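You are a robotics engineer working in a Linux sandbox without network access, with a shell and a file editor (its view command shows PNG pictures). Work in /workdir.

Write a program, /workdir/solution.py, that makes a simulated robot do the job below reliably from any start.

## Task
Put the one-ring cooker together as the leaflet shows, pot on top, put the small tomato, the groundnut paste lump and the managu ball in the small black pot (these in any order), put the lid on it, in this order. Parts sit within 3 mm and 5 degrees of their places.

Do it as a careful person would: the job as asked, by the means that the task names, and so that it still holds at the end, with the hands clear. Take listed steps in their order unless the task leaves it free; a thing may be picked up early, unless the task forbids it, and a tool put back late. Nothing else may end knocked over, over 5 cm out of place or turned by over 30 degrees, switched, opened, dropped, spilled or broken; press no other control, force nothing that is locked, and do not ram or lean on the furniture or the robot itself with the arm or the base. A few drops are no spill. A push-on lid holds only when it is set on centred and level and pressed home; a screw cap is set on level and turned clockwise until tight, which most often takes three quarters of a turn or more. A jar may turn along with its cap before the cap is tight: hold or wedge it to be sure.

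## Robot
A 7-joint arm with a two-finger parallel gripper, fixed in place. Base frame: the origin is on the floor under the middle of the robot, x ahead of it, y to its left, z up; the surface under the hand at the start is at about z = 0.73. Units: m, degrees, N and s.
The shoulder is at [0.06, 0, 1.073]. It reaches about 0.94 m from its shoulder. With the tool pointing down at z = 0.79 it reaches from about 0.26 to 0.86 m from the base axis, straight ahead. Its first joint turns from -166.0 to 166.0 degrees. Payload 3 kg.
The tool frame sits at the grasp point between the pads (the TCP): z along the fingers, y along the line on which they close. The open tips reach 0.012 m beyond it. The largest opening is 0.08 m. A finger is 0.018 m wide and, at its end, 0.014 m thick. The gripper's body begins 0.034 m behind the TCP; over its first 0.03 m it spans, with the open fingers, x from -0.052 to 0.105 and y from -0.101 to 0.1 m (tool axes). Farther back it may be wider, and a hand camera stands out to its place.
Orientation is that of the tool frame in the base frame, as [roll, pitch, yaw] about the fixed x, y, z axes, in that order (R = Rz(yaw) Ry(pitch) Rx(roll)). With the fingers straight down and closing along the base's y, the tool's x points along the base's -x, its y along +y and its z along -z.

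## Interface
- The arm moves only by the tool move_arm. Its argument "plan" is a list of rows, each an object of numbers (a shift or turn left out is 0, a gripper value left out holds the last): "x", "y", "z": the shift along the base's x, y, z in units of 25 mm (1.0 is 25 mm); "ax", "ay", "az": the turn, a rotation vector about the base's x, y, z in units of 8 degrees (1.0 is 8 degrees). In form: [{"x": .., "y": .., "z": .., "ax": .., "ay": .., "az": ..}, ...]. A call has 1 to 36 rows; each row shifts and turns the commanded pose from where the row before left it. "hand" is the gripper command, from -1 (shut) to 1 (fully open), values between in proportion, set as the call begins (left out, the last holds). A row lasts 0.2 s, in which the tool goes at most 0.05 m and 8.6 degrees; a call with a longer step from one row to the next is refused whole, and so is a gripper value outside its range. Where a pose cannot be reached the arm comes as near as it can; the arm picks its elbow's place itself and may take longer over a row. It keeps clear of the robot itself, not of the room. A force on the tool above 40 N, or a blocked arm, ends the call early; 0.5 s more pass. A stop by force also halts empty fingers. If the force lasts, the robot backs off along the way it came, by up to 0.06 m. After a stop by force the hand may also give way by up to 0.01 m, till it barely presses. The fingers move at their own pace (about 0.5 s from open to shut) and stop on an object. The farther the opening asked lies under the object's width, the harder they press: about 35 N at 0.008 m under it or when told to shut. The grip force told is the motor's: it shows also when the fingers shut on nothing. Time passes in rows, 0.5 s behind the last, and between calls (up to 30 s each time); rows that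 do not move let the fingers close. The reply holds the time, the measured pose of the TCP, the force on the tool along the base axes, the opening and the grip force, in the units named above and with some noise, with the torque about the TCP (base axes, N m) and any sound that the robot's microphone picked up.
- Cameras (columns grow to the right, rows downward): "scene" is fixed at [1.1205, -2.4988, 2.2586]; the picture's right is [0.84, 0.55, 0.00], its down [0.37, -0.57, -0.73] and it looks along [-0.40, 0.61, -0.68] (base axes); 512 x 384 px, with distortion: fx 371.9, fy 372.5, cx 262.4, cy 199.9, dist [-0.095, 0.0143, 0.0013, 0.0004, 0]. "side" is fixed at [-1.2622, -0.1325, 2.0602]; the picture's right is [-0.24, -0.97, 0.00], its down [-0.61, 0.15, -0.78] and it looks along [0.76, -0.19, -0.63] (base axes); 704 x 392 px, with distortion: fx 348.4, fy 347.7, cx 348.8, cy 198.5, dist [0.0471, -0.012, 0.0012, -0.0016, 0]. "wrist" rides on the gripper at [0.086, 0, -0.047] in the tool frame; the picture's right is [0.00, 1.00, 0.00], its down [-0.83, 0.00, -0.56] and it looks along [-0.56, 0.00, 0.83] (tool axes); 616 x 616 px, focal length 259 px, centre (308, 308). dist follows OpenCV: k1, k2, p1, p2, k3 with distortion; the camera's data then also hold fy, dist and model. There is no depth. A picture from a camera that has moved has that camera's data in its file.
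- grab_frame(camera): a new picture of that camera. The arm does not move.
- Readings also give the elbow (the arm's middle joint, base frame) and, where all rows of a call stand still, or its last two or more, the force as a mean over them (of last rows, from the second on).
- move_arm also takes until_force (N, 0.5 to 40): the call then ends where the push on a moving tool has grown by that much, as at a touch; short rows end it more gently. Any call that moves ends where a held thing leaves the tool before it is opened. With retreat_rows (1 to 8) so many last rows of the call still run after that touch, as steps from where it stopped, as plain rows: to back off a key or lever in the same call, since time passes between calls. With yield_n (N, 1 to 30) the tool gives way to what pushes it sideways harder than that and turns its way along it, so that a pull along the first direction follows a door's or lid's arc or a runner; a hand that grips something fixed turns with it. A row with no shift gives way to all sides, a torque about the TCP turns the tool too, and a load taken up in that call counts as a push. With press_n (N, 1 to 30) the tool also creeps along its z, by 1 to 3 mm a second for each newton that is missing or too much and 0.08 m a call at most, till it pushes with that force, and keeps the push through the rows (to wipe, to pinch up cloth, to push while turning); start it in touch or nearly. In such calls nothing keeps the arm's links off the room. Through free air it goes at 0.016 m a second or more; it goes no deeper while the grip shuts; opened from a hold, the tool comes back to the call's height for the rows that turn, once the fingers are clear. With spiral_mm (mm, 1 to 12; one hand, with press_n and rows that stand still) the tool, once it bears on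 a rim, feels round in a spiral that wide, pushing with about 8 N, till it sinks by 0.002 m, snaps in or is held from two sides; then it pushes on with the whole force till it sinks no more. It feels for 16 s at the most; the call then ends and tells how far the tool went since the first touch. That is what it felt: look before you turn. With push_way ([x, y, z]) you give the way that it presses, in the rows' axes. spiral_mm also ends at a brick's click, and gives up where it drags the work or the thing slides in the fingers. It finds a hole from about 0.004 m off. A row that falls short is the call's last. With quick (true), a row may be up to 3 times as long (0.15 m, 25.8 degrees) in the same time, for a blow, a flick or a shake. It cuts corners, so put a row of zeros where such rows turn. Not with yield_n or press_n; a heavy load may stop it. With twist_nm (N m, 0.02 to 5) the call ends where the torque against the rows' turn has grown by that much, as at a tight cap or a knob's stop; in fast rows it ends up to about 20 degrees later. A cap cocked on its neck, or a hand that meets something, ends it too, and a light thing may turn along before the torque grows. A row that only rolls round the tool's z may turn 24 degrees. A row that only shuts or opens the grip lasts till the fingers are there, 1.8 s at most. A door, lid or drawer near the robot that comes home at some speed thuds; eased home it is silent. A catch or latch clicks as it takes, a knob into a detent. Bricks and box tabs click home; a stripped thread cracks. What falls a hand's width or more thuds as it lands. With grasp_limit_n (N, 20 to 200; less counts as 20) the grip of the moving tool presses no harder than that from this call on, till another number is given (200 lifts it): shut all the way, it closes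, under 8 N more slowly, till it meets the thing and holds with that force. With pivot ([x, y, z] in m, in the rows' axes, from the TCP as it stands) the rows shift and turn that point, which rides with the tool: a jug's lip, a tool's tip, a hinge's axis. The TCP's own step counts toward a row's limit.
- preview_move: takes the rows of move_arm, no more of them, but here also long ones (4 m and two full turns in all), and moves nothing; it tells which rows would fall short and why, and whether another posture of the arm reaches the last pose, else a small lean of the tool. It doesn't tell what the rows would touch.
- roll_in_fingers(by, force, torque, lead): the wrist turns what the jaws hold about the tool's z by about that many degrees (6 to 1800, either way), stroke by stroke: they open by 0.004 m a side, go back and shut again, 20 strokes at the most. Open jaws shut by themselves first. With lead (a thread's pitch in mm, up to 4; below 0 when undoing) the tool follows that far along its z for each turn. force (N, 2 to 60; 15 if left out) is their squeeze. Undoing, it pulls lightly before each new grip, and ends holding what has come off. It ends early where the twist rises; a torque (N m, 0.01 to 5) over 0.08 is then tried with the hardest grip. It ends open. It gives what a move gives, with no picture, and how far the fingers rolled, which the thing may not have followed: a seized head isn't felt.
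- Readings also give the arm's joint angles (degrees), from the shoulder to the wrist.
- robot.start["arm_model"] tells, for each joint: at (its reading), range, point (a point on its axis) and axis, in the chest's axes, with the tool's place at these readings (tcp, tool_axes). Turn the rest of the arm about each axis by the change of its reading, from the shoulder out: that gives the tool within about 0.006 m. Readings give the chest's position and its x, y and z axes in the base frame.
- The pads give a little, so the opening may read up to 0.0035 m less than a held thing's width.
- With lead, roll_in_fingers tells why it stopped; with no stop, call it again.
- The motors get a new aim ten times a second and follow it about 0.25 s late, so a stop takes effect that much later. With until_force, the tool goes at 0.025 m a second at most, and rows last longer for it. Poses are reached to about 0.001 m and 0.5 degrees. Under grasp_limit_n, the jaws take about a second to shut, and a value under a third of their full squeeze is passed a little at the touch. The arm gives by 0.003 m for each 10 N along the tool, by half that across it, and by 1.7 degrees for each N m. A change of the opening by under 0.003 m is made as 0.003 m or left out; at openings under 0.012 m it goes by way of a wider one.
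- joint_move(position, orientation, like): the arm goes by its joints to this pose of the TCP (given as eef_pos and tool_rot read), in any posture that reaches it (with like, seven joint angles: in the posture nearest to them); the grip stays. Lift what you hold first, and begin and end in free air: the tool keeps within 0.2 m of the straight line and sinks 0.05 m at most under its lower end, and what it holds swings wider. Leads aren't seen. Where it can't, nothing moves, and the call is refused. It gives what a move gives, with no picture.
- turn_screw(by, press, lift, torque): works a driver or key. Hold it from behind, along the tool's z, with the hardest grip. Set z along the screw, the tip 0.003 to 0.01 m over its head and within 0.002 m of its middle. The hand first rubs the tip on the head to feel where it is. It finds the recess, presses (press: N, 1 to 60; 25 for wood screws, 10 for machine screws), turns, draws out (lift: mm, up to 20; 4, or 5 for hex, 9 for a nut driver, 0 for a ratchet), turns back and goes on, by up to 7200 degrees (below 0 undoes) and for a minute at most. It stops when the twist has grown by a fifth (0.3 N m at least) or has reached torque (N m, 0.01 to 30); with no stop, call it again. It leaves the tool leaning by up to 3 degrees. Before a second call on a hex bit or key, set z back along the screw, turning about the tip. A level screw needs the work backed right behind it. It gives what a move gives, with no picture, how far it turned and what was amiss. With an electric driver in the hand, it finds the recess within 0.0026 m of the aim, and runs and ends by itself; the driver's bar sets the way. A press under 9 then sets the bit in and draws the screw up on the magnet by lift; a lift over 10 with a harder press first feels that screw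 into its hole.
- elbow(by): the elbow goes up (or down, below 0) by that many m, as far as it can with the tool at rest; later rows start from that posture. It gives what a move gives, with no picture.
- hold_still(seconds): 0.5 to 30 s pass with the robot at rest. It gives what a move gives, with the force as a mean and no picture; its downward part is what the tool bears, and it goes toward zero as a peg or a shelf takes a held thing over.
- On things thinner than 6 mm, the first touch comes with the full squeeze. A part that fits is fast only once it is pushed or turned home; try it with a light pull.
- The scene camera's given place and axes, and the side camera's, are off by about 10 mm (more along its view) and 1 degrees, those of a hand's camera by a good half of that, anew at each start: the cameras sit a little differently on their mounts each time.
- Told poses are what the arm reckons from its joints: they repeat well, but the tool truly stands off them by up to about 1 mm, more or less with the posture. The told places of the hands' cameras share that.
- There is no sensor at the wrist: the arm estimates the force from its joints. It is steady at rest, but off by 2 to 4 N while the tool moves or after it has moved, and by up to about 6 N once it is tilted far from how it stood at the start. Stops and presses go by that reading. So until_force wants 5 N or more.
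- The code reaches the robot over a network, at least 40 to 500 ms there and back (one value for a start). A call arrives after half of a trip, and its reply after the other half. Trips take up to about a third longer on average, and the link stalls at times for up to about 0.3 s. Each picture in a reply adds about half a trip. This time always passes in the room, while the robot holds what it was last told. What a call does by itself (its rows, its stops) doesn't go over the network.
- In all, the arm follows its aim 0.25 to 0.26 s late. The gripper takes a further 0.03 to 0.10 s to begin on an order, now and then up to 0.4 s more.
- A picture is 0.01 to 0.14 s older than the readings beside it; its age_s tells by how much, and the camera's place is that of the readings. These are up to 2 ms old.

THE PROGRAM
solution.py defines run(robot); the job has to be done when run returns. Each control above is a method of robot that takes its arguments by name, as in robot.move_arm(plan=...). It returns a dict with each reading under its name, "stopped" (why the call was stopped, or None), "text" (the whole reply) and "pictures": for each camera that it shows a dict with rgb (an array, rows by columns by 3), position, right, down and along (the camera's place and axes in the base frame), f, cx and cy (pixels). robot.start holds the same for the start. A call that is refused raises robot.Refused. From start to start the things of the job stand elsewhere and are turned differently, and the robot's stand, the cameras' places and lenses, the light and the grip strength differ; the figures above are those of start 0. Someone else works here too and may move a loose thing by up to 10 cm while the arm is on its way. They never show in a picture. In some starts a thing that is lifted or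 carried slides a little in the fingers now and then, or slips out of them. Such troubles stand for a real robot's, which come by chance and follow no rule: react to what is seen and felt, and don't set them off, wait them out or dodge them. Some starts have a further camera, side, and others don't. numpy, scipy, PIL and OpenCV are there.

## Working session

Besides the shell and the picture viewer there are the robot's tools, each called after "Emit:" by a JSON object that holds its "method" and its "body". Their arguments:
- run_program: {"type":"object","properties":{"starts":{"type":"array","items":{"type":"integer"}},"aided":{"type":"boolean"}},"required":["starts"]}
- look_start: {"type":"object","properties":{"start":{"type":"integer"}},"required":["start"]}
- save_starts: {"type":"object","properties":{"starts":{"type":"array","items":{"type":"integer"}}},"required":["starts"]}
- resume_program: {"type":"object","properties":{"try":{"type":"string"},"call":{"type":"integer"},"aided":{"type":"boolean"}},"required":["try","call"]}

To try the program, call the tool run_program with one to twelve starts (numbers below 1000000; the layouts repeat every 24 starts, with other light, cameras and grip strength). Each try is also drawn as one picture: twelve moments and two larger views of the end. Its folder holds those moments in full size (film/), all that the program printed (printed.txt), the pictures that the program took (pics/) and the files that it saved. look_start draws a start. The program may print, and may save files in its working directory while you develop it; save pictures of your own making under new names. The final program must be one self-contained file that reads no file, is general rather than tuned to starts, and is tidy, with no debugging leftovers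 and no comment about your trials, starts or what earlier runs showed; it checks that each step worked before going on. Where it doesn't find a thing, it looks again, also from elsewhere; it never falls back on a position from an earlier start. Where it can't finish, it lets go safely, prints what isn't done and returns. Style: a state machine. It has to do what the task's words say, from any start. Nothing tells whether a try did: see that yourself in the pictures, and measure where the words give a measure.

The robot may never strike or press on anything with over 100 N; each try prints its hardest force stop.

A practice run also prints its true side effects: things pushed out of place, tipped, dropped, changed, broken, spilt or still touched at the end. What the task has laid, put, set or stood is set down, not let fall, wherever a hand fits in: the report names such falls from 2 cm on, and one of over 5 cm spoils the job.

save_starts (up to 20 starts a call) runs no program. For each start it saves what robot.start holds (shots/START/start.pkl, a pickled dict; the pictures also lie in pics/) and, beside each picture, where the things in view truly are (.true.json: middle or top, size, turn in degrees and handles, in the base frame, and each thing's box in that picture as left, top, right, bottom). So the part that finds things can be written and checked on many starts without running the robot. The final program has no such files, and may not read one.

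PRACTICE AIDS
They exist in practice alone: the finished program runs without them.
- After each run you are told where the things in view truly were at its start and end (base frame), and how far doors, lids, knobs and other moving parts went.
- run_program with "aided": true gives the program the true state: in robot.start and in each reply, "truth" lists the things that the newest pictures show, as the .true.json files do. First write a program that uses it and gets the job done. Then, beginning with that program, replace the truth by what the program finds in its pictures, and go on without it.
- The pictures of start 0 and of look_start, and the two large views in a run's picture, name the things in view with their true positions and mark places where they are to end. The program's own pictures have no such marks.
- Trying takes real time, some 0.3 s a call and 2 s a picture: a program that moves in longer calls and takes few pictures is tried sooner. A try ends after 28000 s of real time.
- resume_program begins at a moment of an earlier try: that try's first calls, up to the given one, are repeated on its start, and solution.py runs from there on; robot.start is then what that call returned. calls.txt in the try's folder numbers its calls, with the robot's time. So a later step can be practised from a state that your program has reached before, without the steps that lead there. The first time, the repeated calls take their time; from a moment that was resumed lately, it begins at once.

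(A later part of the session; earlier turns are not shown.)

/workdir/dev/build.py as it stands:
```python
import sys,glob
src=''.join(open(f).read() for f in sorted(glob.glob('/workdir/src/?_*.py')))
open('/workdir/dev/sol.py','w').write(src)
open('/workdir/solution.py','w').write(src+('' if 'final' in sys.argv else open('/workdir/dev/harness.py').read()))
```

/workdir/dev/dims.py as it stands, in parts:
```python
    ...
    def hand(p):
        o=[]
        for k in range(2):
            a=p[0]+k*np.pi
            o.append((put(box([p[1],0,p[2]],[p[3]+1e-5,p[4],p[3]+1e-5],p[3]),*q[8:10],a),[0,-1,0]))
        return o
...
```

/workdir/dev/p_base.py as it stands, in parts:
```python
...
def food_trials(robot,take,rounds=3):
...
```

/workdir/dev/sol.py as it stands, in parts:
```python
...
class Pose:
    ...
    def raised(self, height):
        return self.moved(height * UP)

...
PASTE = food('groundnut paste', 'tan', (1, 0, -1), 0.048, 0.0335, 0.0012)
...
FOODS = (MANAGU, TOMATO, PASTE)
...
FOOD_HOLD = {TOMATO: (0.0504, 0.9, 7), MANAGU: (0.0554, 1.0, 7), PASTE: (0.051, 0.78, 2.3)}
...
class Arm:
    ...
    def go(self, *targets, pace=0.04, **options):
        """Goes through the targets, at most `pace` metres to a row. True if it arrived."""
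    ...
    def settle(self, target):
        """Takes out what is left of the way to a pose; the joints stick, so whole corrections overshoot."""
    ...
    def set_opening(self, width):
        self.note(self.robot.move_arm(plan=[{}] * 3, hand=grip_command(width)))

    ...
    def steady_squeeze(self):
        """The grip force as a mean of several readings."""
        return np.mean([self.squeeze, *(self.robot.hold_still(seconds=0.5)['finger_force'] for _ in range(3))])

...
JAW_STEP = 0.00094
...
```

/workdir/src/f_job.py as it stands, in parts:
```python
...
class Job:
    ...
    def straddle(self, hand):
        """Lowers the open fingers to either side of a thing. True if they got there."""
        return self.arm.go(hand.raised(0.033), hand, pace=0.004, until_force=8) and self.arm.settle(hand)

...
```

Emit:
{"method": "resume_program", "body": {"try": "084_start161", "call": 168}}

```text
start 161: the program ran to its end; ended at 454 s after 55 calls; force stops 0; side effects: none; picture: runs/088_start161/film.png
truly, at the start (base frame, m): burner crown middle [0.792, 0.428, 0.74], turned 14.0 degrees; little burner cap middle [0.772, 0.312, 0.737], turned -23.0 degrees; square pan support middle [0.587, 0.348, 0.753], turned 94.0 degrees; small black pot middle [0.455, -0.204, 0.769], turned 101.0 degrees; small tomato middle [0.539, 0.171, 0.757], turned 24.0 degrees; pot top [0.455, -0.204, 0.734], turned 101.0 degrees; groundnut paste lump middle [0.551, 0.012, 0.755], turned -86.0 degrees; managu ball middle [0.545, 0.092, 0.758], turned -86.0 degrees; steel pot lid middle [0.77, -0.206, 0.75], turned 66.0 degrees; prep board middle [0.546, 0.091, 0.734], turned -86.0 degrees; one-ring cooker middle [0.748, 0.08, 0.769], turned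 -90.0 degrees
truly, at the end (base frame, m): burner crown middle [0.751, 0.08, 0.802], turned -46.0 degrees; little burner cap middle [0.751, 0.08, 0.813], turned -23.0 degrees; square pan support middle [0.75, 0.08, 0.811], turned 90.0 degrees; small black pot middle [0.75, 0.08, 0.873], turned 89.0 degrees; small tomato middle [0.536, 0.171, 0.756], turned 20.0 degrees; pot top [0.75, 0.08, 0.838], turned 89.0 degrees; groundnut paste lump middle [0.551, 0.012, 0.755], turned -86.0 degrees; managu ball middle [0.781, 0.091, 0.858], turned -105.0 degrees; steel pot lid middle [0.77, -0.206, 0.75], turned 66.0 degrees; prep board middle [0.546, 0.091, 0.734], turned -86.0 degrees; one-ring cooker middle [0.748, 0.08, 0.769], turned -90.0 degrees; crank grip middle [0.655, 0.49, 0.758], turned -90.0 degrees; upper burr middle [0.565, 0.515, 0.74], turned -90.0 degrees; mill thumb nut middle [0.73, 0.547, 0.739], turned -90.0 degrees; lower burr middle [0.565, 0.605, 0.737], turned -90.0 degrees
ask 46.2 0.7 24:46.2/0.1/-0.5 24:46.2/0.1/-0.6
ask 46.2 1.0 24:46.2/0.1/-0.5 24:46.2/0.0/-0.6
ask 46.2 1.3 24:46.2/0.0/-0.5 24:46.2/0.1/-0.5
ask 46.2 1.6 24:46.2/0.1/-0.6 24:46.2/0.0/-0.6
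ask 46.2 2.0 24:46.2/0.1/-0.6 24:49.2/0.0/-0.7
46.2 1.0 24:46.2/0.0/-0.6 24:46.2/0.0/-0.7 23:46.2/0.0/1.2 20:46.2/0.1/0.8 18:46.2/0.1/-0.2 17:46.2/0.0/-0.3 15:46.5/0.7/1.6 13:46.5/1.0/0.6 11:46.5/0.7/1.9 9:46.5/0.5/2.3 7:46.5/1.0/1.8 5:46.5/1.5/1.6 3:46.5/1.3/1.3 1:46.5/0.7/0.5 1:46.5/1.3/0.3 1:46.5/1.0/0.3
45.3 1.0 26:45.5/0.0/1.9 26:45.5/0.0/1.9 23:45.5/0.1/1.4 22:45.5/0.0/0.9 20:45.5/0.0/1.1 18:45.5/0.1/1.7 17:45.9/1.2/3.7 15:46.5/1.8/4.3 12:46.2/1.2/2.5 10:46.2/1.2/2.3 8:46.2/1.1/0.4 6:46.2/1.8/1.2 4:46.2/1.8/1.3 2:46.2/1.2/1.7 -0:46.2/1.5/2.7 -0:46.2/1.6/2.6 -0:46.2/1.2/2.5
```

```bash
cd /workdir; cat > solution.py <<'E'
def run(robot):
    def op(w,n=3): return robot.move_arm(plan=[{}]*n,hand=w/40-1)
    def s(r): return f"{r['eef_pos'][2]*1000-760.8:.0f}:{r['opening']*1000:.1f}/{r['finger_force']}/{r['force'][2]}"+('!' if r['stopped'] else '')
    r=robot.move_arm(plan=[{'z':0.2}]*2+[{}]*2)
    for w,up in ((45.3,0),(45.3,1.4),(44.4,1.4),(43.4,1.4)):
        op(w+6); a=op(w); r=op(w+up); out=[s(a)]
        while r['eef_pos'][2]>0.7615 and len(out)<20:
            r=robot.move_arm(plan=[{'z':-0.04}]*2+[{}]); out.append(s(r))
        out+=[s(robot.hold_still(seconds=1)) for _ in range(2)]
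        print(w,up,*out[:1],*out[3:])
        r=op(w+7); robot.move_arm(plan=[{'z':0.2}]*5+[{}]*2)
E
```

```text
(no output)
```

Emit:
{"method": "resume_program", "body": {"try": "084_start161", "call": 168}}

```text
start 161: the program ran to its end; ended at 491 s after 80 calls; force stops 0; side effects: none; picture: runs/089_start161/film.png
truly, at the start (base frame, m): burner crown middle [0.792, 0.428, 0.74], turned 14.0 degrees; little burner cap middle [0.772, 0.312, 0.737], turned -23.0 degrees; square pan support middle [0.587, 0.348, 0.753], turned 94.0 degrees; small black pot middle [0.455, -0.204, 0.769], turned 101.0 degrees; small tomato middle [0.539, 0.171, 0.757], turned 24.0 degrees; pot top [0.455, -0.204, 0.734], turned 101.0 degrees; groundnut paste lump middle [0.551, 0.012, 0.755], turned -86.0 degrees; managu ball middle [0.545, 0.092, 0.758], turned -86.0 degrees; steel pot lid middle [0.77, -0.206, 0.75], turned 66.0 degrees; prep board middle [0.546, 0.091, 0.734], turned -86.0 degrees; one-ring cooker middle [0.748, 0.08, 0.769], turned -90.0 degrees
truly, at the end (base frame, m): square pan support middle [0.75, 0.08, 0.811], turned 90.0 degrees; small black pot middle [0.75, 0.08, 0.873], turned 89.0 degrees; small tomato middle [0.535, 0.171, 0.756], turned 20.0 degrees; groundnut paste lump middle [0.551, 0.011, 0.755], turned -85.0 degrees; managu ball middle [0.781, 0.091, 0.858], turned -105.0 degrees; steel pot lid middle [0.77, -0.206, 0.75], turned 66.0 degrees; prep board middle [0.545, 0.091, 0.734], turned -85.0 degrees; one-ring cooker middle [0.748, 0.08, 0.769], turned -90.0 degrees; crank grip middle [0.655, 0.49, 0.758], turned -90.0 degrees; upper burr middle [0.565, 0.515, 0.74], turned -90.0 degrees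; mill thumb nut middle [0.73, 0.547, 0.739], turned -90.0 degrees; lower burr middle [0.565, 0.605, 0.737], turned -90.0 degrees
45.3 0 24:45.2/0.0/0.4 18:45.2/0.0/0.9 17:45.5/0.2/2.8 16:45.9/1.6/5.8 15:45.9/2.7/6.2 12:46.2/2.7/6.8 11:46.2/3.0/9.4 7:45.9/2.3/3.6 5:45.9/2.3/2.4 3:45.9/1.9/3.5 1:45.9/1.6/3.3 -1:45.9/2.1/3.5 -1:45.9/1.9/3.4 -1:45.9/1.9/3.4
45.3 1.4 24:44.9/0.0/1.0 18:44.9/0.6/2.2 17:45.5/1.6/4.4 16:45.5/2.2/6.5 16:45.5/2.1/9.1 11:45.9/2.8/4.1 8:45.9/2.9/3.8 6:45.9/2.4/4.5 4:45.9/2.2/3.1 3:45.9/2.7/4.0 0:45.9/2.1/4.4 0:45.9/1.9/4.2 0:45.9/2.7/4.2
44.4 1.4 24:44.9/0.0/0.3 18:44.9/0.1/0.1 17:44.9/0.3/3.4 16:45.2/1.3/6.5 16:45.5/2.0/8.9 15:45.5/2.2/12.6 13:46.2/4.1/10.2 11:46.5/5.6/13.0 5:45.9/2.5/2.6! 4:45.5/2.7/3.8 2:45.5/2.7/3.7 0:45.9/2.9/3.5 0:45.5/2.8/3.6 0:45.5/2.7/3.7
43.4 1.4 24:43.6/0.1/0.2 18:43.6/0.2/1.2 17:44.2/0.6/5.1 17:44.2/1.3/6.9 16:44.6/2.8/10.0 15:45.2/3.6/14.3 15:45.2/4.2/17.3 11:45.5/5.4/8.7 11:45.5/5.8/10.7 3:45.2/3.7/2.5 2:45.2/4.1/6.2 -0:45.2/4.3/5.7 -0:45.2/4.1/5.6 -0:45.2/4.1/5.5
```

```bash
cd /workdir; cat > solution.py <<'E'
def run(robot):
    def op(w,n=3): return robot.move_arm(plan=[{}]*n,hand=w/40-1)
    def s(r): return f"{r['opening']*1000:.1f}/{r['finger_force']}"+('!' if r['stopped'] else '')
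    out=[]
    for w0 in (60,61.3):
      for d in (1.5,1.7,1.8,1.9,2.0,2.2,2.6):
        op(w0+6); a=op(w0); b=op(w0-d); out.append(f"{d}:{a['opening']*1000:.1f}>{b['opening']*1000:.1f}")
    print(*out)
    r=robot.move_arm(plan=[{'z':-0.2}]*3+[{}]*2)
    for w in (47.5,46.8,46.1,45.4,44.7,44.0):
        op(w+9); a=op(w+3); out=[s(a),s(op(w+1))]
        out+=[s(robot.hold_still(seconds=0.5)) for _ in range(4)]
        print(w,*out)
    op(60)
E
```

```text
(no output)
```

Emit:
{"method": "resume_program", "body": {"try": "084_start161", "call": 168}}

```text
start 161: the program ran to its end; ended at 496 s after 86 calls; force stops 0; side effects: none; picture: runs/090_start161/film.png
truly, at the start (base frame, m): burner crown middle [0.792, 0.428, 0.74], turned 14.0 degrees; little burner cap middle [0.772, 0.312, 0.737], turned -23.0 degrees; square pan support middle [0.587, 0.348, 0.753], turned 94.0 degrees; small black pot middle [0.455, -0.204, 0.769], turned 101.0 degrees; small tomato middle [0.539, 0.171, 0.757], turned 24.0 degrees; pot top [0.455, -0.204, 0.734], turned 101.0 degrees; groundnut paste lump middle [0.551, 0.012, 0.755], turned -86.0 degrees; managu ball middle [0.545, 0.092, 0.758], turned -86.0 degrees; steel pot lid middle [0.77, -0.206, 0.75], turned 66.0 degrees; prep board middle [0.546, 0.091, 0.734], turned -86.0 degrees; one-ring cooker middle [0.748, 0.08, 0.769], turned -90.0 degrees
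truly, at the end (base frame, m): square pan support middle [0.75, 0.08, 0.811], turned 90.0 degrees; small black pot middle [0.75, 0.08, 0.873], turned 89.0 degrees; small tomato middle [0.54, 0.171, 0.757], turned 24.0 degrees; groundnut paste lump middle [0.551, 0.012, 0.755], turned -86.0 degrees; managu ball middle [0.781, 0.091, 0.858], turned -105.0 degrees; steel pot lid middle [0.77, -0.206, 0.75], turned 66.0 degrees; prep board middle [0.546, 0.091, 0.734], turned -86.0 degrees; one-ring cooker middle [0.748, 0.08, 0.769], turned -90.0 degrees; crank grip middle [0.655, 0.49, 0.758], turned -90.0 degrees; upper burr middle [0.565, 0.515, 0.74], turned -90.0 degrees; mill thumb nut middle [0.73, 0.547, 0.739], turned -90.0 degrees; lower burr middle [0.565, 0.605, 0.737], turned -90.0 degrees
1.5:60.4>60.4 1.7:60.4>57.4 1.8:60.4>57.4 1.9:60.4>57.4 2.0:60.4>57.4 2.2:60.4>57.4 2.6:60.4>57.4 1.5:61.4>61.4 1.7:61.4>61.4 1.8:61.4>61.4 1.9:61.4>58.4 2.0:61.4>58.4 2.2:61.4>58.4 2.6:61.4>58.4
47.5 50.2/0.0 50.2/0.0 50.2/0.1 50.2/0.1 50.2/0.2 50.2/0.1
46.8 49.2/0.1 49.2/0.0 49.2/0.1 49.2/0.0 49.2/0.1 49.2/0.1
46.1 49.2/0.1 46.9/1.1 46.9/1.7 46.9/1.3 46.9/0.9 46.9/1.3
45.4 48.8/0.0 46.5/1.9! 46.5/1.7 46.5/2.3 46.5/2.0 46.5/1.6
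44.7 47.5/0.3 45.5/3.1! 45.9/3.2 45.9/3.2 45.9/3.0 45.9/3.0
44.0 47.2/0.7 45.5/4.0 45.5/4.2 45.5/4.9 45.5/4.3 45.5/4.3
```

```bash
cd /workdir; grep -A2 "approach groundnut paste -> GRASP" runs/084_start161/log.txt | cut -c1-120; cat > solution.py <<'E'
def run(robot):
    def op(w,n=3): return robot.move_arm(plan=[{}]*n,hand=w/40-1)
    def s(r): return f"{r['opening']*1000:.1f}/{r['finger_force']}"+('!' if r['stopped'] else '')
    for k in range(12):
        w=51-0.94*k
        op(w+8); a=op(w+3); out=[s(a),s(op(a['opening']*1000-2.3))]
        out+=[s(robot.hold_still(seconds=0.5)) for _ in range(3)]
        print(round(w,1),*out)
    print(s(robot.move_arm(plan=[{'z':0.08}]*4+[{}]*2)),*[s(robot.hold_still(seconds=5)) for _ in range(5)])
    robot.move_arm(plan=[{'z':-0.08}]*4+[{}]*2)
    op(60)
E
```

```text
== approach groundnut paste -> GRASP cpu1.1
  #237 495.5s n13 {'until_force': 8} [0.5522, 0.0121, 0.7611] s-1 p-0.2 r-0.0 w0.062 g0.1 F[0.6, 0.1, 1.7]    
  #238 496.9s n3  [0.552, 0.012, 0.7598] s-1 p-0.2 r-0.0 w0.062 g0.1 F[-0.8, 0.0, 2.4]    
```

Emit:
{"method": "resume_program", "body": {"try": "084_start161", "call": 238}}

```text
start 161: the program ran to its end; ended at 631 s after 80 calls; force stops 0; side effects: mg paste broken; picture: runs/091_start161/film.png
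truly, at the start (base frame, m): burner crown middle [0.792, 0.428, 0.74], turned 14.0 degrees; little burner cap middle [0.772, 0.312, 0.737], turned -23.0 degrees; square pan support middle [0.587, 0.348, 0.753], turned 94.0 degrees; small black pot middle [0.455, -0.204, 0.769], turned 101.0 degrees; small tomato middle [0.539, 0.171, 0.757], turned 24.0 degrees; pot top [0.455, -0.204, 0.734], turned 101.0 degrees; groundnut paste lump middle [0.551, 0.012, 0.755], turned -86.0 degrees; managu ball middle [0.545, 0.092, 0.758], turned -86.0 degrees; steel pot lid middle [0.77, -0.206, 0.75], turned 66.0 degrees; prep board middle [0.546, 0.091, 0.734], turned -86.0 degrees; one-ring cooker middle [0.748, 0.08, 0.769], turned -90.0 degrees
truly, at the end (base frame, m): square pan support middle [0.75, 0.08, 0.811], turned 90.0 degrees; small black pot middle [0.75, 0.08, 0.873], turned 89.0 degrees; groundnut paste lump middle [0.55, 0.011, 0.755], turned -85.0 degrees; managu ball middle [0.781, 0.091, 0.858], turned -105.0 degrees; steel pot lid middle [0.77, -0.206, 0.75], turned 66.0 degrees; prep board middle [0.546, 0.091, 0.734], turned -86.0 degrees; one-ring cooker middle [0.748, 0.08, 0.769], turned -90.0 degrees; leaflet middle [0.998, 0.068, 0.863], turned -90.0 degrees
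51.0 53.8/0.1 50.8/0.1 50.8/0.1 50.8/0.0 50.8/0.1
50.1 52.8/0.1 49.8/0.1 49.8/0.0 49.8/0.1 49.8/0.0
49.1 51.8/0.1 48.8/0.2 48.8/0.2 48.8/0.8 48.8/0.2
48.2 51.2/0.1 48.2/0.5 48.2/0.3 48.2/0.4 48.2/0.5
47.2 50.2/0.1 47.5/0.9! 47.5/0.7 47.5/0.4 47.5/0.1
46.3 49.5/0.3 46.9/1.1! 46.9/1.2 46.9/0.4 46.9/0.8
45.4 46.9/0.3 44.2/1.3! 44.2/2.0 44.2/1.1 44.2/1.1
44.4 47.5/0.9! 45.5/0.1! 45.5/0.9 45.5/1.1 45.5/1.9
43.5 45.5/1.7! 42.9/1.5! 42.9/2.3 42.9/2.5 42.9/1.7
42.5 45.5/1.2! 43.2/1.5! 43.2/1.5 43.2/2.1 43.2/1.9
41.6 44.6/1.0! 42.2/2.5! 42.2/2.6 42.2/2.8 42.2/2.7
40.7 41.6/3.4! 37.6/3.4! 39.3/1.4 39.3/1.2 39.3/1.5
39.3/1.6 39.3/1.7 39.3/1.5 39.3/1.4 39.3/1.5 39.3/1.9
```

```bash
cd /workdir/dev; cat p_base.py; cat p_jump.py
```

```text
_NAMES={'one-ring cooker':COOKER,'burner crown':CROWN,'little burner cap':CAP,'square pan support':SUPPORT,'small black pot':POT,'steel pot lid':LID,'small tomato':TOMATO,'groundnut paste lump':PASTE,'managu ball':MANAGU}
class _Bare(Clutter):
    def heights(s): return np.zeros(s.seen.shape)
    def table(s): return np.ones(s.seen.shape,np.uint8)
def true_job(robot):
    job=Job(robot)
    def note(T):
        for t in T:
            k=_NAMES.get(t['name'])
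            if k and 'centre' in t: job.poses[k]=level([*t['centre'][:2],TABLE+BOARD if k in FOODS else t['foot_top_z'][0]],t['yaw']+(90 if k is COOKER else 0))
    note(robot.start['truth']); job.update=lambda:note(robot.grab_frame(camera='wrist')['truth'])
    c=job.poses[MANAGU].p; job.arm.go(job.arm.tool.raised(HIGH-job.arm.tool.p[2]),hand_pose(polar(azimuth(c),0.45,HIGH),azimuth(c)),hand=1.0); job.update()
    job.clutter=_Bare(c); return job
def food_trials(robot,take,rounds=3):
    job=true_job(robot); arm=job.arm; rng=np.random.default_rng(int(job.poses[MANAGU].p[0]*1e4))
    for i in range(rounds):
        for kind in FOODS:
            job.kind=kind; te=job.terrain(kind); p=job.poses[kind].moved(np.r_[rng.normal(0,0.0008,2),0])
            ways=[w for c,w in job.rated_ways(job.ways[kind],p,te) if c<2.5 and w.cost<0.3]
            if not ways: continue
            job.way=ways[rng.integers(len(ways))]; hand=p@job.way.hand; log=[]
            job.travel(hand.raised(0.04),hand=grip_command(job.way.opening))
            ok=take(job,hand,log); held=''
            if ok:
                arm.go(hand.raised(0.05),pace=0.01); held=f'{arm.opening*1000:.1f}:{arm.steady_squeeze():.1f}'; arm.go(hand.raised(0.012),hand.raised(0.0005),pace=0.003,until_force=7)
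            arm.set_opening(job.way.opening); arm.go(hand.raised(0.06)); job.update()
            print(kind.name[:3],' '.join(log),'OK' if ok else '--',held)
def run(robot):
    job=true_job(robot); arm=job.arm; rng=np.random.default_rng(int(job.poses[MANAGU].p[0]*1e5))
    print('full',robot.move_arm(plan=[{}]*8,hand=-1,grasp_limit_n=100)['finger_force']); robot.move_arm(plan=[{}]*3,hand=1,grasp_limit_n=20)
    for kind in (MANAGU,TOMATO):
      out=[]
      for n in (3,4,5,3,4,5):
        job.kind=kind; te=job.terrain(kind); p=job.poses[kind].moved(np.r_[rng.normal(0,0.0008,2),0])
        ways=[w for c,w in job.rated_ways(job.ways[kind],p,te) if c<2.5 and w.cost<0.3]
        if not ways: continue
        job.way=ways[rng.integers(len(ways))]; hand=p@job.way.hand
        job.travel(hand.raised(0.04),hand=grip_command(job.way.opening))
        if not job.straddle(hand): continue
        arm.set_opening(FOOD_HOLD[kind][0]); w=arm.opening
        for i in range(10):
            arm.set_opening(w+6*JAW_STEP); arm.set_opening(w-JAW_STEP); w=max(arm.opening,w-2*JAW_STEP)
            g=arm.steady_squeeze() if arm.squeeze>0.1 else 0
            if g>0.3: break
        s=f'{g:.1f}'
        arm.set_opening(w+6*JAW_STEP); arm.set_opening(w-n*JAW_STEP); r=robot.hold_still(seconds=0.5)
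        out.append(f"{s}-{n}>{arm.squeeze}{'S' if arm.stopped else ''},{r['finger_force']}(e{(r['opening']-w+n*JAW_STEP)*1000:.1f})")
        arm.set_opening(job.way.opening); arm.go(hand.raised(0.06)); job.update()
      print(kind.name[:3],' '.join(out))
```

```bash
cd /workdir/dev; cat > p_pinch.py <<'E'
def take(job,hand,log):
    arm=job.arm
    if not job.straddle(hand): return False
    arm.set_opening(FOOD_HOLD[job.kind][0]+0.003)
    for i in range(12):
        w=arm.opening
        arm.set_opening(w-0.0023); g0=arm.squeeze
        g=arm.steady_squeeze() if g0>0.15 else 0
        e=(arm.opening-w+0.003)*1000
        if g>0.25 or e<-0.5: log.append(f'{g:.1f}'+(f'(e{e:.1f},{g0})' if e<-0.5 or g0>4 else ''))
        if g>1.2:
            arm.go(hand.raised(0.008),pace=0.002); g=arm.steady_squeeze(); log.append(f'^{g:.1f}')
            if g>0.9: return True
            arm.go(hand,pace=0.002,until_force=8)
        if job.kind is not PASTE:
            w=arm.opening+0.002; arm.set_opening(w+0.005); arm.set_opening(w)
            if arm.opening<w-0.0008 or arm.squeeze>0.8: log.append(f'[i{(arm.opening-w)*1000:.1f},{arm.squeeze}]')
    return False
def run(robot):
    print('full',robot.move_arm(plan=[{}]*8,hand=-1,grasp_limit_n=100)['finger_force'])
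    food_trials(robot,take,3)
E
python3 build.py final; cat p_base.py p_pinch.py >> ../solution.py
```

```text
(no output)
```

Emit:
{"method": "run_program", "body": {"starts": [151], "aided": true}}

```text
start 151: the program ran to its end; ended at 422 s after 294 calls; force stops 0; side effects: mg paste broken; picture: runs/092_start151/film.png
truly, at the start (base frame, m): burner crown middle [0.826, 0.159, 0.74], turned -28.0 degrees; little burner cap middle [0.815, 0.338, 0.737], turned 144.0 degrees; square pan support middle [0.565, 0.234, 0.753], turned -117.0 degrees; small black pot middle [0.492, -0.28, 0.769], turned -98.0 degrees; small tomato middle [0.577, 0.07, 0.757], turned 20.0 degrees; pot top [0.492, -0.28, 0.734], turned -98.0 degrees; groundnut paste lump middle [0.576, -0.09, 0.755], turned -90.0 degrees; managu ball middle [0.577, -0.009, 0.758], turned -90.0 degrees; steel pot lid middle [0.786, -0.295, 0.75], turned -77.0 degrees; prep board middle [0.577, -0.01, 0.734], turned -90.0 degrees
truly, at the end (base frame, m): burner crown middle [0.826, 0.159, 0.74], turned -28.0 degrees; little burner cap middle [0.815, 0.338, 0.737], turned 144.0 degrees; square pan support middle [0.565, 0.234, 0.753], turned -117.0 degrees; small black pot middle [0.492, -0.28, 0.769], turned -98.0 degrees; small tomato middle [0.578, 0.07, 0.757], turned 20.0 degrees; groundnut paste lump middle [0.575, -0.089, 0.755], turned -93.0 degrees; managu ball middle [0.577, -0.009, 0.758], turned -90.0 degrees; steel pot lid middle [0.786, -0.295, 0.75], turned -77.0 degrees; prep board middle [0.577, -0.01, 0.734], turned -90.0 degrees; one-ring cooker middle [0.748, -0.02, 0.769], turned -90.0 degrees; leaflet middle [0.986, 0.045, 0.863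], turned -90.0 degrees
full 16.8
tom 0.9 1.1 1.8 ^1.7 OK 47.8:1.6
gro 0.3 6.0(e-1.3,2.7) ^0.7 1.6(e-1.5,2.6) ^1.0 OK 44.0:1.0
man 0.3 1.0 1.3 ^1.4 OK 53.0:1.2
tom 0.6 1.0 1.6 ^1.6 OK 47.5:1.6
gro 6.3(e-1.0,3.8) ^0.9 OK 43.5:0.7
man 0.4 0.8 1.9 ^1.6 OK 53.0:1.6
tom 0.5 1.2 2.0 ^1.4 OK 47.5:1.7
gro 0.3 5.0(e-1.0,3.3) ^0.9 OK 43.0:0.5
```

```bash
cd /workdir/dev; cat > p_pinch.py <<'E'
def take(job,hand,log):
    arm=job.arm
    if not job.straddle(hand): return False
    w=FOOD_HOLD[job.kind][0]+0.003; need=1.0 if job.kind is PASTE else 1.2
    for i in range(14):
        arm.set_opening(w+0.005); arm.set_opening(w)
        if arm.opening<w-0.0008 or arm.squeeze>0.8: log.append(f'[i{(arm.opening-w)*1000:.1f},{arm.squeeze}]')
        w=arm.opening
        arm.set_opening(w-0.0022); g0=arm.squeeze
        g=arm.steady_squeeze() if g0>0.15 else 0
        e=(arm.opening-w+0.003)*1000
        if g>0.25 or e<-0.5: log.append(f'{g:.1f}'+(f'(e{e:.1f},{g0})' if e<-0.5 or g0>2.5 else ''))
        if g>need:
            arm.go(hand.raised(0.008),pace=0.002); g=arm.steady_squeeze(); log.append(f'^{g:.1f}')
            if g>0.8: return True
            arm.go(hand,pace=0.002,until_force=8)
        w-=JAW_STEP
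    return False
def run(robot):
    global FOODS
    print('full',robot.move_arm(plan=[{}]*8,hand=-1,grasp_limit_n=100)['finger_force'])
    food_trials(robot,take,6,(PASTE,))
E
sed -i 's/def food_trials(robot,take,rounds=3):/def food_trials(robot,take,rounds=3,which=FOODS):/; s/        for kind in FOODS:/        for kind in which:/' p_base.py
python3 build.py final; cat p_base.py p_pinch.py >> ../solution.py
```

```text
(no output)
```

Emit:
{"method": "run_program", "body": {"starts": [151,161,166], "aided": true}}

```text
start 151: the program ran to its end; ended at 609 s after 442 calls; force stops 0; side effects: none; picture: runs/093_start151/film.png
truly, at the start (base frame, m): burner crown middle [0.826, 0.159, 0.74], turned -28.0 degrees; little burner cap middle [0.815, 0.338, 0.737], turned 144.0 degrees; square pan support middle [0.565, 0.234, 0.753], turned -117.0 degrees; small black pot middle [0.492, -0.28, 0.769], turned -98.0 degrees; small tomato middle [0.577, 0.07, 0.757], turned 20.0 degrees; pot top [0.492, -0.28, 0.734], turned -98.0 degrees; groundnut paste lump middle [0.576, -0.09, 0.755], turned -90.0 degrees; managu ball middle [0.577, -0.009, 0.758], turned -90.0 degrees; steel pot lid middle [0.786, -0.295, 0.75], turned -77.0 degrees; prep board middle [0.577, -0.01, 0.734], turned -90.0 degrees
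truly, at the end (base frame, m): burner crown middle [0.826, 0.159, 0.74], turned -28.0 degrees; little burner cap middle [0.815, 0.338, 0.737], turned 144.0 degrees; square pan support middle [0.565, 0.234, 0.753], turned -117.0 degrees; small black pot middle [0.492, -0.28, 0.769], turned -98.0 degrees; small tomato middle [0.575, 0.069, 0.756], turned 20.0 degrees; groundnut paste lump middle [0.565, -0.093, 0.755], turned -104.0 degrees; managu ball middle [0.577, -0.009, 0.758], turned -90.0 degrees; steel pot lid middle [0.786, -0.295, 0.75], turned -77.0 degrees; prep board middle [0.577, -0.01, 0.734], turned -90.0 degrees; one-ring cooker middle [0.748, -0.02, 0.769], turned -90.0 degrees; leaflet middle [0.986, 0.045, 0.863], turned -90.0 degrees
full 16.8
gro 0.3 0.3 0.4 0.5 0.8 0.8 0.9(e-2.0,2.2) [i-1.1,1.4] 4.0(e-1.0,4.1) ^0.5 2.2(e-5.5,7.5) ^0.5 1.0 3.1(e-4.2,9.6) ^1.1 OK 41.5:1.0
gro 0.6 1.1 ^0.9 OK 43.5:1.1
gro 0.3 0.7 8.1(e-1.7,14.3) ^0.1 0.9 0.8(e-3.2,1.2) [i-1.8,0.7] 2.0 ^2.1 OK 40.0:1.9
gro 0.5 0.5 0.3 3.1 ^0.9 OK 44.0:0.6
gro 0.4 0.6 0.7 6.0(e-4.3,9.0) ^0.5 2.7(e-4.7,8.1) ^0.4 [i-0.8,2.0] 1.8 ^1.9 OK 40.8:2.0
gro 0.4 0.8 0.8(e-0.5,1.4) 6.0(e-4.5,9.6) ^0.4 10.0(e-4.5,9.7) ^2.9 OK 42.8:0.0

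start 161: the program ran to its end; ended at 546 s after 350 calls; force stops 0; side effects: none; picture: runs/093_start161/film.png
truly, at the start (base frame, m): burner crown middle [0.792, 0.428, 0.74], turned 14.0 degrees; little burner cap middle [0.772, 0.312, 0.737], turned -23.0 degrees; square pan support middle [0.587, 0.348, 0.753], turned 94.0 degrees; small black pot middle [0.455, -0.204, 0.769], turned 101.0 degrees; small tomato middle [0.539, 0.171, 0.757], turned 24.0 degrees; pot top [0.455, -0.204, 0.734], turned 101.0 degrees; groundnut paste lump middle [0.551, 0.012, 0.755], turned -86.0 degrees; managu ball middle [0.545, 0.092, 0.758], turned -86.0 degrees; steel pot lid middle [0.77, -0.206, 0.75], turned 66.0 degrees; prep board middle [0.546, 0.091, 0.734], turned -86.0 degrees; one-ring cooker middle [0.748, 0.08, 0.769], turned -90.0 degrees
truly, at the end (base frame, m): burner crown middle [0.792, 0.428, 0.74], turned 14.0 degrees; little burner cap middle [0.772, 0.312, 0.737], turned -23.0 degrees; square pan support middle [0.587, 0.348, 0.753], turned 94.0 degrees; small black pot middle [0.455, -0.204, 0.769], turned 101.0 degrees; small tomato middle [0.539, 0.171, 0.757], turned 24.0 degrees; pot top [0.455, -0.204, 0.734], turned 101.0 degrees; groundnut paste lump middle [0.549, 0.01, 0.755], turned -88.0 degrees; managu ball middle [0.545, 0.092, 0.758], turned -86.0 degrees; steel pot lid middle [0.77, -0.206, 0.75], turned 66.0 degrees; prep board middle [0.545, 0.091, 0.734], turned -86.0 degrees; one-ring cooker middle [0.748, 0.08, 0.769], turned -90.0 degrees; leaflet middle [0.998, 0.068, 0.863], turned -90.0 degrees
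full 22.3
gro 0.4 0.6 0.4 0.8 3.5(e-5.2,10.5) ^0.8 1.4 ^1.4 OK 42.6:1.2
gro 0.3 0.6 0.5 0.3 1.0 1.1 ^1.0 OK 45.9:1.3
gro 1.2 ^0.5 [i-1.8,0.8] 1.4 ^1.7 OK 45.2:1.5
gro 0.3 0.6 0.9 1.4 ^1.1 OK 45.5:1.4
gro 0.3 0.5 0.9 1.4 ^1.4 OK 43.9:1.3
gro 0.4 0.4 0.5 1.0 0.7 0.8 0.9 [i-1.7,0.8] 1.9 ^1.9 OK 43.6:1.7

start 166: the program ran to its end; ended at 636 s after 391 calls; force stops 0; side effects: mg paste broken; picture: runs/093_start166/film.png
truly, at the start (base frame, m): burner crown middle [0.802, 0.169, 0.74], turned 13.0 degrees; little burner cap middle [0.876, 0.263, 0.737], turned -110.0 degrees; square pan support middle [0.539, 0.237, 0.753], turned -143.0 degrees; small black pot middle [0.51, -0.288, 0.769], turned 151.0 degrees; small tomato middle [0.523, 0.063, 0.757], turned 20.0 degrees; pot top [0.51, -0.288, 0.734], turned 151.0 degrees; groundnut paste lump middle [0.523, -0.097, 0.755], turned -90.0 degrees; managu ball middle [0.523, -0.016, 0.758], turned -90.0 degrees; steel pot lid middle [0.776, -0.258, 0.75], turned -103.0 degrees; prep board middle [0.523, -0.017, 0.734], turned -90.0 degrees; one-ring cooker middle [0.748, -0.02, 0.769], turned -90.0 degrees
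truly, at the end (base frame, m): burner crown middle [0.802, 0.169, 0.74], turned 13.0 degrees; little burner cap middle [0.876, 0.263, 0.737], turned -110.0 degrees; square pan support middle [0.539, 0.237, 0.753], turned -143.0 degrees; small black pot middle [0.51, -0.288, 0.769], turned 151.0 degrees; small tomato middle [0.523, 0.063, 0.757], turned 20.0 degrees; groundnut paste lump middle [0.522, -0.096, 0.755], turned -92.0 degrees; managu ball middle [0.523, -0.016, 0.758], turned -90.0 degrees; steel pot lid middle [0.776, -0.258, 0.75], turned -103.0 degrees; prep board middle [0.523, -0.017, 0.734], turned -90.0 degrees; one-ring cooker middle [0.748, -0.02, 0.769], turned -90.0 degrees
full 34.3
gro 0.4 0.9 1.0 ^0.8 2.2(e-1.8,6.6) ^0.7 0.9 1.6(e-0.6,1.3) ^1.9 OK 41.6:2.0
gro 0.4 0.6 0.8 0.9 0.5 1.8(e-0.6,2.1) ^1.6 OK 40.1:2.1
gro 0.3 0.3 0.9 0.8 2.2(e-0.5,2.0) ^2.1 OK 41.9:2.1
gro 0.4 0.3 0.6 1.1 ^1.0 OK 42.5:0.8
gro 0.8 1.1 ^0.9 OK 43.9:1.1
gro 0.4 0.3 0.6 1.0 1.9(e-0.6,1.7) ^1.9 OK 40.7:2.0
```

```bash
cd /workdir/dev; cat > p_wedge.py <<'E'
def take(job,hand,log):
    arm=job.arm; above=hand.raised(0.02)
    if not job.straddle(hand): return False
    w=FOOD_HOLD[job.kind][0]; arm.set_opening(w); w-=0.002
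    for i in range(10):
        arm.set_opening(w+0.007); arm.go(above,pace=0.01); arm.set_opening(w); w0=arm.opening; arm.set_opening(w0+0.0013); arm.settle(above)
        f0=arm.robot.hold_still(seconds=0.5)['force'][2]
        arm.go(hand,pace=0.001,until_force=8); g0=arm.squeeze; f1=arm.robot.hold_still(seconds=0.5)['force'][2]
        g=arm.steady_squeeze(); e=(arm.opening-w0)*1000; dz=(arm.tool.p[2]-hand.p[2])*1000
        log.append(f'{w0*1000:.0f}:{g:.1f}'+(f'(e{e:.1f},{g0})' if e<-0.5 or g0>2.5 else '')+(f'T{dz:.0f}' if dz>2 else '')+(f'F{f1-f0:.0f}' if f1-f0>2.5 else ''))
        if g>1.0:
            arm.go(hand.raised(0.008),pace=0.002); g=arm.steady_squeeze(); log.append(f'^{g:.1f}')
            if g>0.8: return True
            arm.go(hand,pace=0.002,until_force=8)
        w-=0.0012
    return False
def run(robot):
    print('full',robot.move_arm(plan=[{}]*8,hand=-1,grasp_limit_n=100)['finger_force'])
    food_trials(robot,take,5,(PASTE,))
E
python3 build.py final; cat p_base.py p_wedge.py >> ../solution.py
```

```text
(no output)
```

Emit:
{"method": "run_program", "body": {"starts": [151,166], "aided": true}}

```text
start 151: the program ran to its end; ended at 656 s after 443 calls; force stops 0; side effects: none; picture: runs/094_start151/film.png
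truly, at the start (base frame, m): burner crown middle [0.826, 0.159, 0.74], turned -28.0 degrees; little burner cap middle [0.815, 0.338, 0.737], turned 144.0 degrees; square pan support middle [0.565, 0.234, 0.753], turned -117.0 degrees; small black pot middle [0.492, -0.28, 0.769], turned -98.0 degrees; small tomato middle [0.577, 0.07, 0.757], turned 20.0 degrees; pot top [0.492, -0.28, 0.734], turned -98.0 degrees; groundnut paste lump middle [0.576, -0.09, 0.755], turned -90.0 degrees; managu ball middle [0.577, -0.009, 0.758], turned -90.0 degrees; steel pot lid middle [0.786, -0.295, 0.75], turned -77.0 degrees; prep board middle [0.577, -0.01, 0.734], turned -90.0 degrees
truly, at the end (base frame, m): burner crown middle [0.826, 0.159, 0.74], turned -28.0 degrees; little burner cap middle [0.815, 0.338, 0.737], turned 144.0 degrees; square pan support middle [0.565, 0.234, 0.753], turned -117.0 degrees; small black pot middle [0.492, -0.28, 0.769], turned -98.0 degrees; small tomato middle [0.577, 0.069, 0.757], turned 20.0 degrees; groundnut paste lump middle [0.578, -0.09, 0.755], turned -115.0 degrees; managu ball middle [0.577, -0.009, 0.758], turned -90.0 degrees; steel pot lid middle [0.786, -0.295, 0.75], turned -77.0 degrees; prep board middle [0.577, -0.011, 0.734], turned -90.0 degrees; one-ring cooker middle [0.748, -0.02, 0.769], turned -90.0 degrees; leaflet middle [0.986, 0.045, 0.863], turned -90.0 degrees
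full 16.8
gro 49:0.3F3 48:0.4T4 46:0.5T5 46:0.3T9 44:0.2T11F5 43:0.2T13 42:1.0T13F4 ^2.5 OK 42.0:0.0
gro 49:0.1 48:0.2 46:0.4T7F4 45:0.2T9 44:0.6T10 43:0.7T12 42:1.0T11 40:0.9T13F3 40:1.1T13F3 ^1.5 OK 39.8:0.1
gro 49:0.0 48:0.3F3 46:0.6F5 46:0.3T8 44:0.6T11F3 43:0.6T11F4 42:0.7T11F4 40:0.3T13 40:0.5T14 38:1.3T13 ^2.8 OK 38.0:0.1
gro 48:0.0 48:0.5F3 46:0.5 46:0.7T8 44:0.7T10 43:0.9T10 42:0.5T12 41:0.9T12 39:0.7T14 39:1.2T13 ^1.8 OK 38.7:0.1

start 166: the program ran to its end; ended at 891 s after 510 calls; force stops 0; side effects: none; picture: runs/094_start166/film.png
truly, at the start (base frame, m): burner crown middle [0.802, 0.169, 0.74], turned 13.0 degrees; little burner cap middle [0.876, 0.263, 0.737], turned -110.0 degrees; square pan support middle [0.539, 0.237, 0.753], turned -143.0 degrees; small black pot middle [0.51, -0.288, 0.769], turned 151.0 degrees; small tomato middle [0.523, 0.063, 0.757], turned 20.0 degrees; pot top [0.51, -0.288, 0.734], turned 151.0 degrees; groundnut paste lump middle [0.523, -0.097, 0.755], turned -90.0 degrees; managu ball middle [0.523, -0.016, 0.758], turned -90.0 degrees; steel pot lid middle [0.776, -0.258, 0.75], turned -103.0 degrees; prep board middle [0.523, -0.017, 0.734], turned -90.0 degrees; one-ring cooker middle [0.748, -0.02, 0.769], turned -90.0 degrees
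truly, at the end (base frame, m): burner crown middle [0.802, 0.169, 0.74], turned 13.0 degrees; little burner cap middle [0.876, 0.263, 0.737], turned -110.0 degrees; square pan support middle [0.539, 0.237, 0.753], turned -143.0 degrees; small black pot middle [0.51, -0.288, 0.769], turned 151.0 degrees; small tomato middle [0.523, 0.063, 0.757], turned 20.0 degrees; groundnut paste lump middle [0.519, -0.1, 0.755], turned -91.0 degrees; managu ball middle [0.523, -0.016, 0.758], turned -90.0 degrees; steel pot lid middle [0.776, -0.258, 0.75], turned -103.0 degrees; prep board middle [0.524, -0.017, 0.734], turned -90.0 degrees; one-ring cooker middle [0.748, -0.02, 0.769], turned -90.0 degrees
full 34.3
gro 49:0.1 48:0.4 47:0.6 45:0.3T12 44:1.1T11 ^1.8 OK 43.9:0.1
gro 49:0.0 48:0.1 46:0.6 45:0.6 44:0.7T6 42:0.9T10 42:0.5T11 41:0.7T12 40:0.4T14 38:0.5T15 -- 
gro 49:0.1 48:0.2 46:0.9 45:0.6T10 44:0.2T10 42:0.9T11 42:0.7T12F4 41:0.3T12 40:0.7T12 38:0.5T13F3 -- 
gro 49:0.0 48:0.0 47:0.3 45:2.2F4 ^0.3 44:0.7T7 43:0.4T10 42:0.5T12 41:1.0T12 ^2.9 OK 40.7:0.1
gro 49:0.0 48:0.3 47:0.3 45:0.2T10 44:0.5T11F3 43:0.7T11 41:1.0T12 40:0.2T13 39:0.3T14 38:0.3T14F3 --
```

```bash
cd /workdir/dev; sed -i 's/food_trials(robot,take,6,(PASTE,))/food_trials(robot,take,5,(MANAGU,TOMATO))/' p_pinch.py; python3 build.py final; cat p_base.py p_pinch.py >> ../solution.py
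```

```text
(no output)
```

Emit:
{"method": "run_program", "body": {"starts": [166,168,155,151], "aided": true}}

```text
start 166: the program ran to its end; ended at 684 s after 410 calls; force stops 0; side effects: none; picture: runs/095_start166/film.png
truly, at the start (base frame, m): burner crown middle [0.802, 0.169, 0.74], turned 13.0 degrees; little burner cap middle [0.876, 0.263, 0.737], turned -110.0 degrees; square pan support middle [0.539, 0.237, 0.753], turned -143.0 degrees; small black pot middle [0.51, -0.288, 0.769], turned 151.0 degrees; small tomato middle [0.523, 0.063, 0.757], turned 20.0 degrees; pot top [0.51, -0.288, 0.734], turned 151.0 degrees; groundnut paste lump middle [0.523, -0.097, 0.755], turned -90.0 degrees; managu ball middle [0.523, -0.016, 0.758], turned -90.0 degrees; steel pot lid middle [0.776, -0.258, 0.75], turned -103.0 degrees; prep board middle [0.523, -0.017, 0.734], turned -90.0 degrees; one-ring cooker middle [0.748, -0.02, 0.769], turned -90.0 degrees
truly, at the end (base frame, m): burner crown middle [0.802, 0.169, 0.74], turned 13.0 degrees; little burner cap middle [0.876, 0.263, 0.737], turned -110.0 degrees; square pan support middle [0.539, 0.237, 0.753], turned -143.0 degrees; small black pot middle [0.51, -0.288, 0.769], turned 151.0 degrees; small tomato middle [0.523, 0.063, 0.757], turned 19.0 degrees; groundnut paste lump middle [0.523, -0.097, 0.755], turned -90.0 degrees; managu ball middle [0.521, -0.013, 0.758], turned -90.0 degrees; steel pot lid middle [0.776, -0.258, 0.75], turned -103.0 degrees; prep board middle [0.523, -0.017, 0.734], turned -90.0 degrees; one-ring cooker middle [0.748, -0.02, 0.769], turned -90.0 degrees; crank grip middle [0.655, 0.39, 0.758], turned -90.0 degrees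; upper burr middle [0.565, 0.415, 0.74], turned -90.0 degrees; spacer collar middle [0.655, 0.455, 0.745], turned -90.0 degrees; mill thumb nut middle [0.73, 0.447, 0.739], turned -90.0 degrees
full 34.3
man 0.6 2.0 ^1.7 OK 51.3:1.8
tom 0.4 1.0 2.1 ^2.0 OK 47.2:2.0
man 0.5 1.6 ^1.4 OK 52.6:1.7
tom 0.6 1.2 1.9 ^1.9 OK 46.3:1.8
man 0.3 1.5 ^1.3 OK 52.6:1.6
tom 0.6 1.0 1.9 ^2.1 OK 47.3:1.7
man 0.4 1.3 ^1.8 OK 48.8:1.9
tom 0.7 1.6 ^1.5 OK 47.3:1.3
man 0.6 1.6 ^1.7 OK 48.8:1.9
tom 0.5 1.4 ^1.2 OK 47.2:1.1

start 168: the program ran to its end; ended at 634 s after 402 calls; force stops 0; side effects: none; picture: runs/095_start168/film.png
truly, at the start (base frame, m): burner crown middle [0.475, 0.778, 0.74], turned -135.0 degrees; little burner cap middle [0.527, 0.655, 0.737], turned 170.0 degrees; square pan support middle [0.329, 0.622, 0.753], turned -47.0 degrees; small black pot middle [0.599, 0.197, 0.769], turned -44.0 degrees; small tomato middle [0.39, 0.244, 0.757], turned -159.0 degrees; pot top [0.599, 0.197, 0.734], turned -44.0 degrees; groundnut paste lump middle [0.389, 0.404, 0.755], turned 91.0 degrees; managu ball middle [0.39, 0.323, 0.758], turned 91.0 degrees; steel pot lid middle [0.768, 0.343, 0.75], turned 123.0 degrees; prep board middle [0.389, 0.324, 0.734], turned 91.0 degrees; one-ring cooker middle [0.614, 0.515, 0.769], turned -45.0 degrees
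truly, at the end (base frame, m): burner crown middle [0.475, 0.778, 0.74], turned -135.0 degrees; little burner cap middle [0.527, 0.655, 0.737], turned 170.0 degrees; square pan support middle [0.329, 0.622, 0.753], turned -47.0 degrees; small black pot middle [0.599, 0.197, 0.769], turned -44.0 degrees; small tomato middle [0.389, 0.242, 0.757], turned -158.0 degrees; groundnut paste lump middle [0.389, 0.403, 0.755], turned 91.0 degrees; managu ball middle [0.394, 0.319, 0.758], turned 89.0 degrees; steel pot lid middle [0.768, 0.343, 0.75], turned 123.0 degrees; prep board middle [0.389, 0.324, 0.734], turned 91.0 degrees; one-ring cooker middle [0.614, 0.515, 0.769], turned -45.0 degrees
full 31.7
man 0.9 1.8 ^1.9 OK 50.7:1.8
tom 0.4 1.1 2.3 ^2.1 OK 47.3:2.0
man 1.3 ^1.5 OK 52.0:1.4
tom 0.6 1.6 ^2.0 OK 46.5:1.6
man 0.4 1.4 ^1.2 OK 52.0:1.2
tom 1.3 ^1.6 OK 47.3:1.7
man 0.5 1.7 ^1.7 OK 52.0:1.5
tom 0.8 1.9 ^2.1 OK 46.8:2.1
man 0.5 1.1 2.1 ^2.1 OK 49.7:2.1
tom 0.5 1.2 2.4 ^2.5 OK 46.5:2.3

start 155: the program ran to its end; ended at 637 s after 423 calls; force stops 0; side effects: none; picture: runs/095_start155/film.png
truly, at the start (base frame, m): burner crown middle [0.827, 0.094, 0.74], turned -151.0 degrees; little burner cap middle [0.763, 0.26, 0.737], turned 92.0 degrees; square pan support middle [0.568, 0.194, 0.753], turned 90.0 degrees; small black pot middle [0.474, -0.305, 0.769], turned 18.0 degrees; small tomato middle [0.52, -0.127, 0.757], turned -148.0 degrees; pot top [0.474, -0.305, 0.734], turned 18.0 degrees; groundnut paste lump middle [0.486, 0.029, 0.755], turned 102.0 degrees; managu ball middle [0.503, -0.05, 0.758], turned 102.0 degrees; steel pot lid middle [0.721, -0.319, 0.75], turned -92.0 degrees
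truly, at the end (base frame, m): burner crown middle [0.827, 0.094, 0.74], turned -151.0 degrees; little burner cap middle [0.763, 0.26, 0.737], turned 92.0 degrees; square pan support middle [0.568, 0.194, 0.753], turned 90.0 degrees; small black pot middle [0.474, -0.305, 0.769], turned 18.0 degrees; small tomato middle [0.524, -0.134, 0.756], turned -140.0 degrees; pot top [0.474, -0.305, 0.734], turned 18.0 degrees; groundnut paste lump middle [0.486, 0.029, 0.755], turned 102.0 degrees; managu ball middle [0.506, -0.05, 0.758], turned 103.0 degrees; steel pot lid middle [0.721, -0.319, 0.75], turned -92.0 degrees; prep board middle [0.503, -0.049, 0.734], turned 102.0 degrees; one-ring cooker middle [0.748, -0.07, 0.769], turned -90.0 degrees
full 17.6
man 0.3 0.8 1.3 ^1.2 OK 51.0:1.5
tom 0.5 1.2 ^1.0 OK 46.5:0.8
man 0.7 1.4 ^1.3 OK 51.5:1.2
tom 1.1 1.5 ^1.4 OK 46.8:1.6
man 0.8 1.1 2.8(e1.3,2.9) ^2.8 OK 49.8:3.1
tom 0.4 0.8 1.5 ^1.5 OK 47.0:1.4
man 0.8 1.5 ^1.5 OK 51.0:1.6
tom 0.7 1.3 ^1.2 OK 46.8:1.4
man 1.0 1.5 ^1.4 OK 50.4:1.8
tom 0.8 1.3 ^0.9 OK 47.0:1.3

start 151: the program ran to its end; ended at 337 s after 233 calls; force stops 0; side effects: none; picture: runs/095_start151/film.png
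truly, at the start (base frame, m): burner crown middle [0.826, 0.159, 0.74], turned -28.0 degrees; little burner cap middle [0.815, 0.338, 0.737], turned 144.0 degrees; square pan support middle [0.565, 0.234, 0.753], turned -117.0 degrees; small black pot middle [0.492, -0.28, 0.769], turned -98.0 degrees; small tomato middle [0.577, 0.07, 0.757], turned 20.0 degrees; pot top [0.492, -0.28, 0.734], turned -98.0 degrees; groundnut paste lump middle [0.576, -0.09, 0.755], turned -90.0 degrees; managu ball middle [0.577, -0.009, 0.758], turned -90.0 degrees; steel pot lid middle [0.786, -0.295, 0.75], turned -77.0 degrees; prep board middle [0.577, -0.01, 0.734], turned -90.0 degrees
truly, at the end (base frame, m): burner crown middle [0.826, 0.159, 0.74], turned -28.0 degrees; little burner cap middle [0.815, 0.338, 0.737], turned 144.0 degrees; square pan support middle [0.565, 0.234, 0.753], turned -117.0 degrees; small black pot middle [0.492, -0.28, 0.769], turned -98.0 degrees; small tomato middle [0.578, 0.068, 0.757], turned 21.0 degrees; groundnut paste lump middle [0.576, -0.09, 0.755], turned -90.0 degrees; managu ball middle [0.577, -0.008, 0.758], turned -91.0 degrees; steel pot lid middle [0.786, -0.295, 0.75], turned -77.0 degrees; prep board middle [0.577, -0.01, 0.734], turned -90.0 degrees; one-ring cooker middle [0.748, -0.02, 0.769], turned -90.0 degrees; crank grip middle [0.655, 0.39, 0.758], turned -90.0 degrees; upper burr middle [0.565, 0.415, 0.74], turned -90.0 degrees; leaflet middle [0.986, 0.045, 0.863], turned -90.0 degrees; lower burr middle [0.565, 0.505, 0.737], turned -90.0 degrees
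full 16.8
tom 0.7 1.2 ^1.5 OK 48.0:1.4
man 0.5 1.4 ^1.2 OK 52.0:1.2
tom 0.9 1.2 ^1.3 OK 47.0:1.4
tom 0.4 0.9 1.6 ^1.6 OK 46.5:1.4
tom 1.3 ^0.9 OK 48.0:1.2
tom 0.8 1.4 ^1.3 OK 47.0:1.3
```

```bash
cd /workdir; cat > solution.py <<'E'
def run(robot):
    for key in ('hand','gripper','grip'):
        try:
            r=robot.move_arm(plan=[{key:0.0},{},{},{},{}]); print(key,r['opening'],r['time_s'])
        except robot.Refused as e: print(key,e)
    t=robot.move_arm(plan=[{}],hand=1)['time_s']
    for kw in (dict(plan=[{}]),dict(plan=[{'z':0.01}],hand=0.9),dict(plan=[{'z':0.01}],hand=0.5),dict(plan=[{}],hand=0.4)):
        r=robot.move_arm(**kw); print(round(r['time_s']-t,1),r['opening']); t=r['time_s']
E
```

```text
(no output)
```

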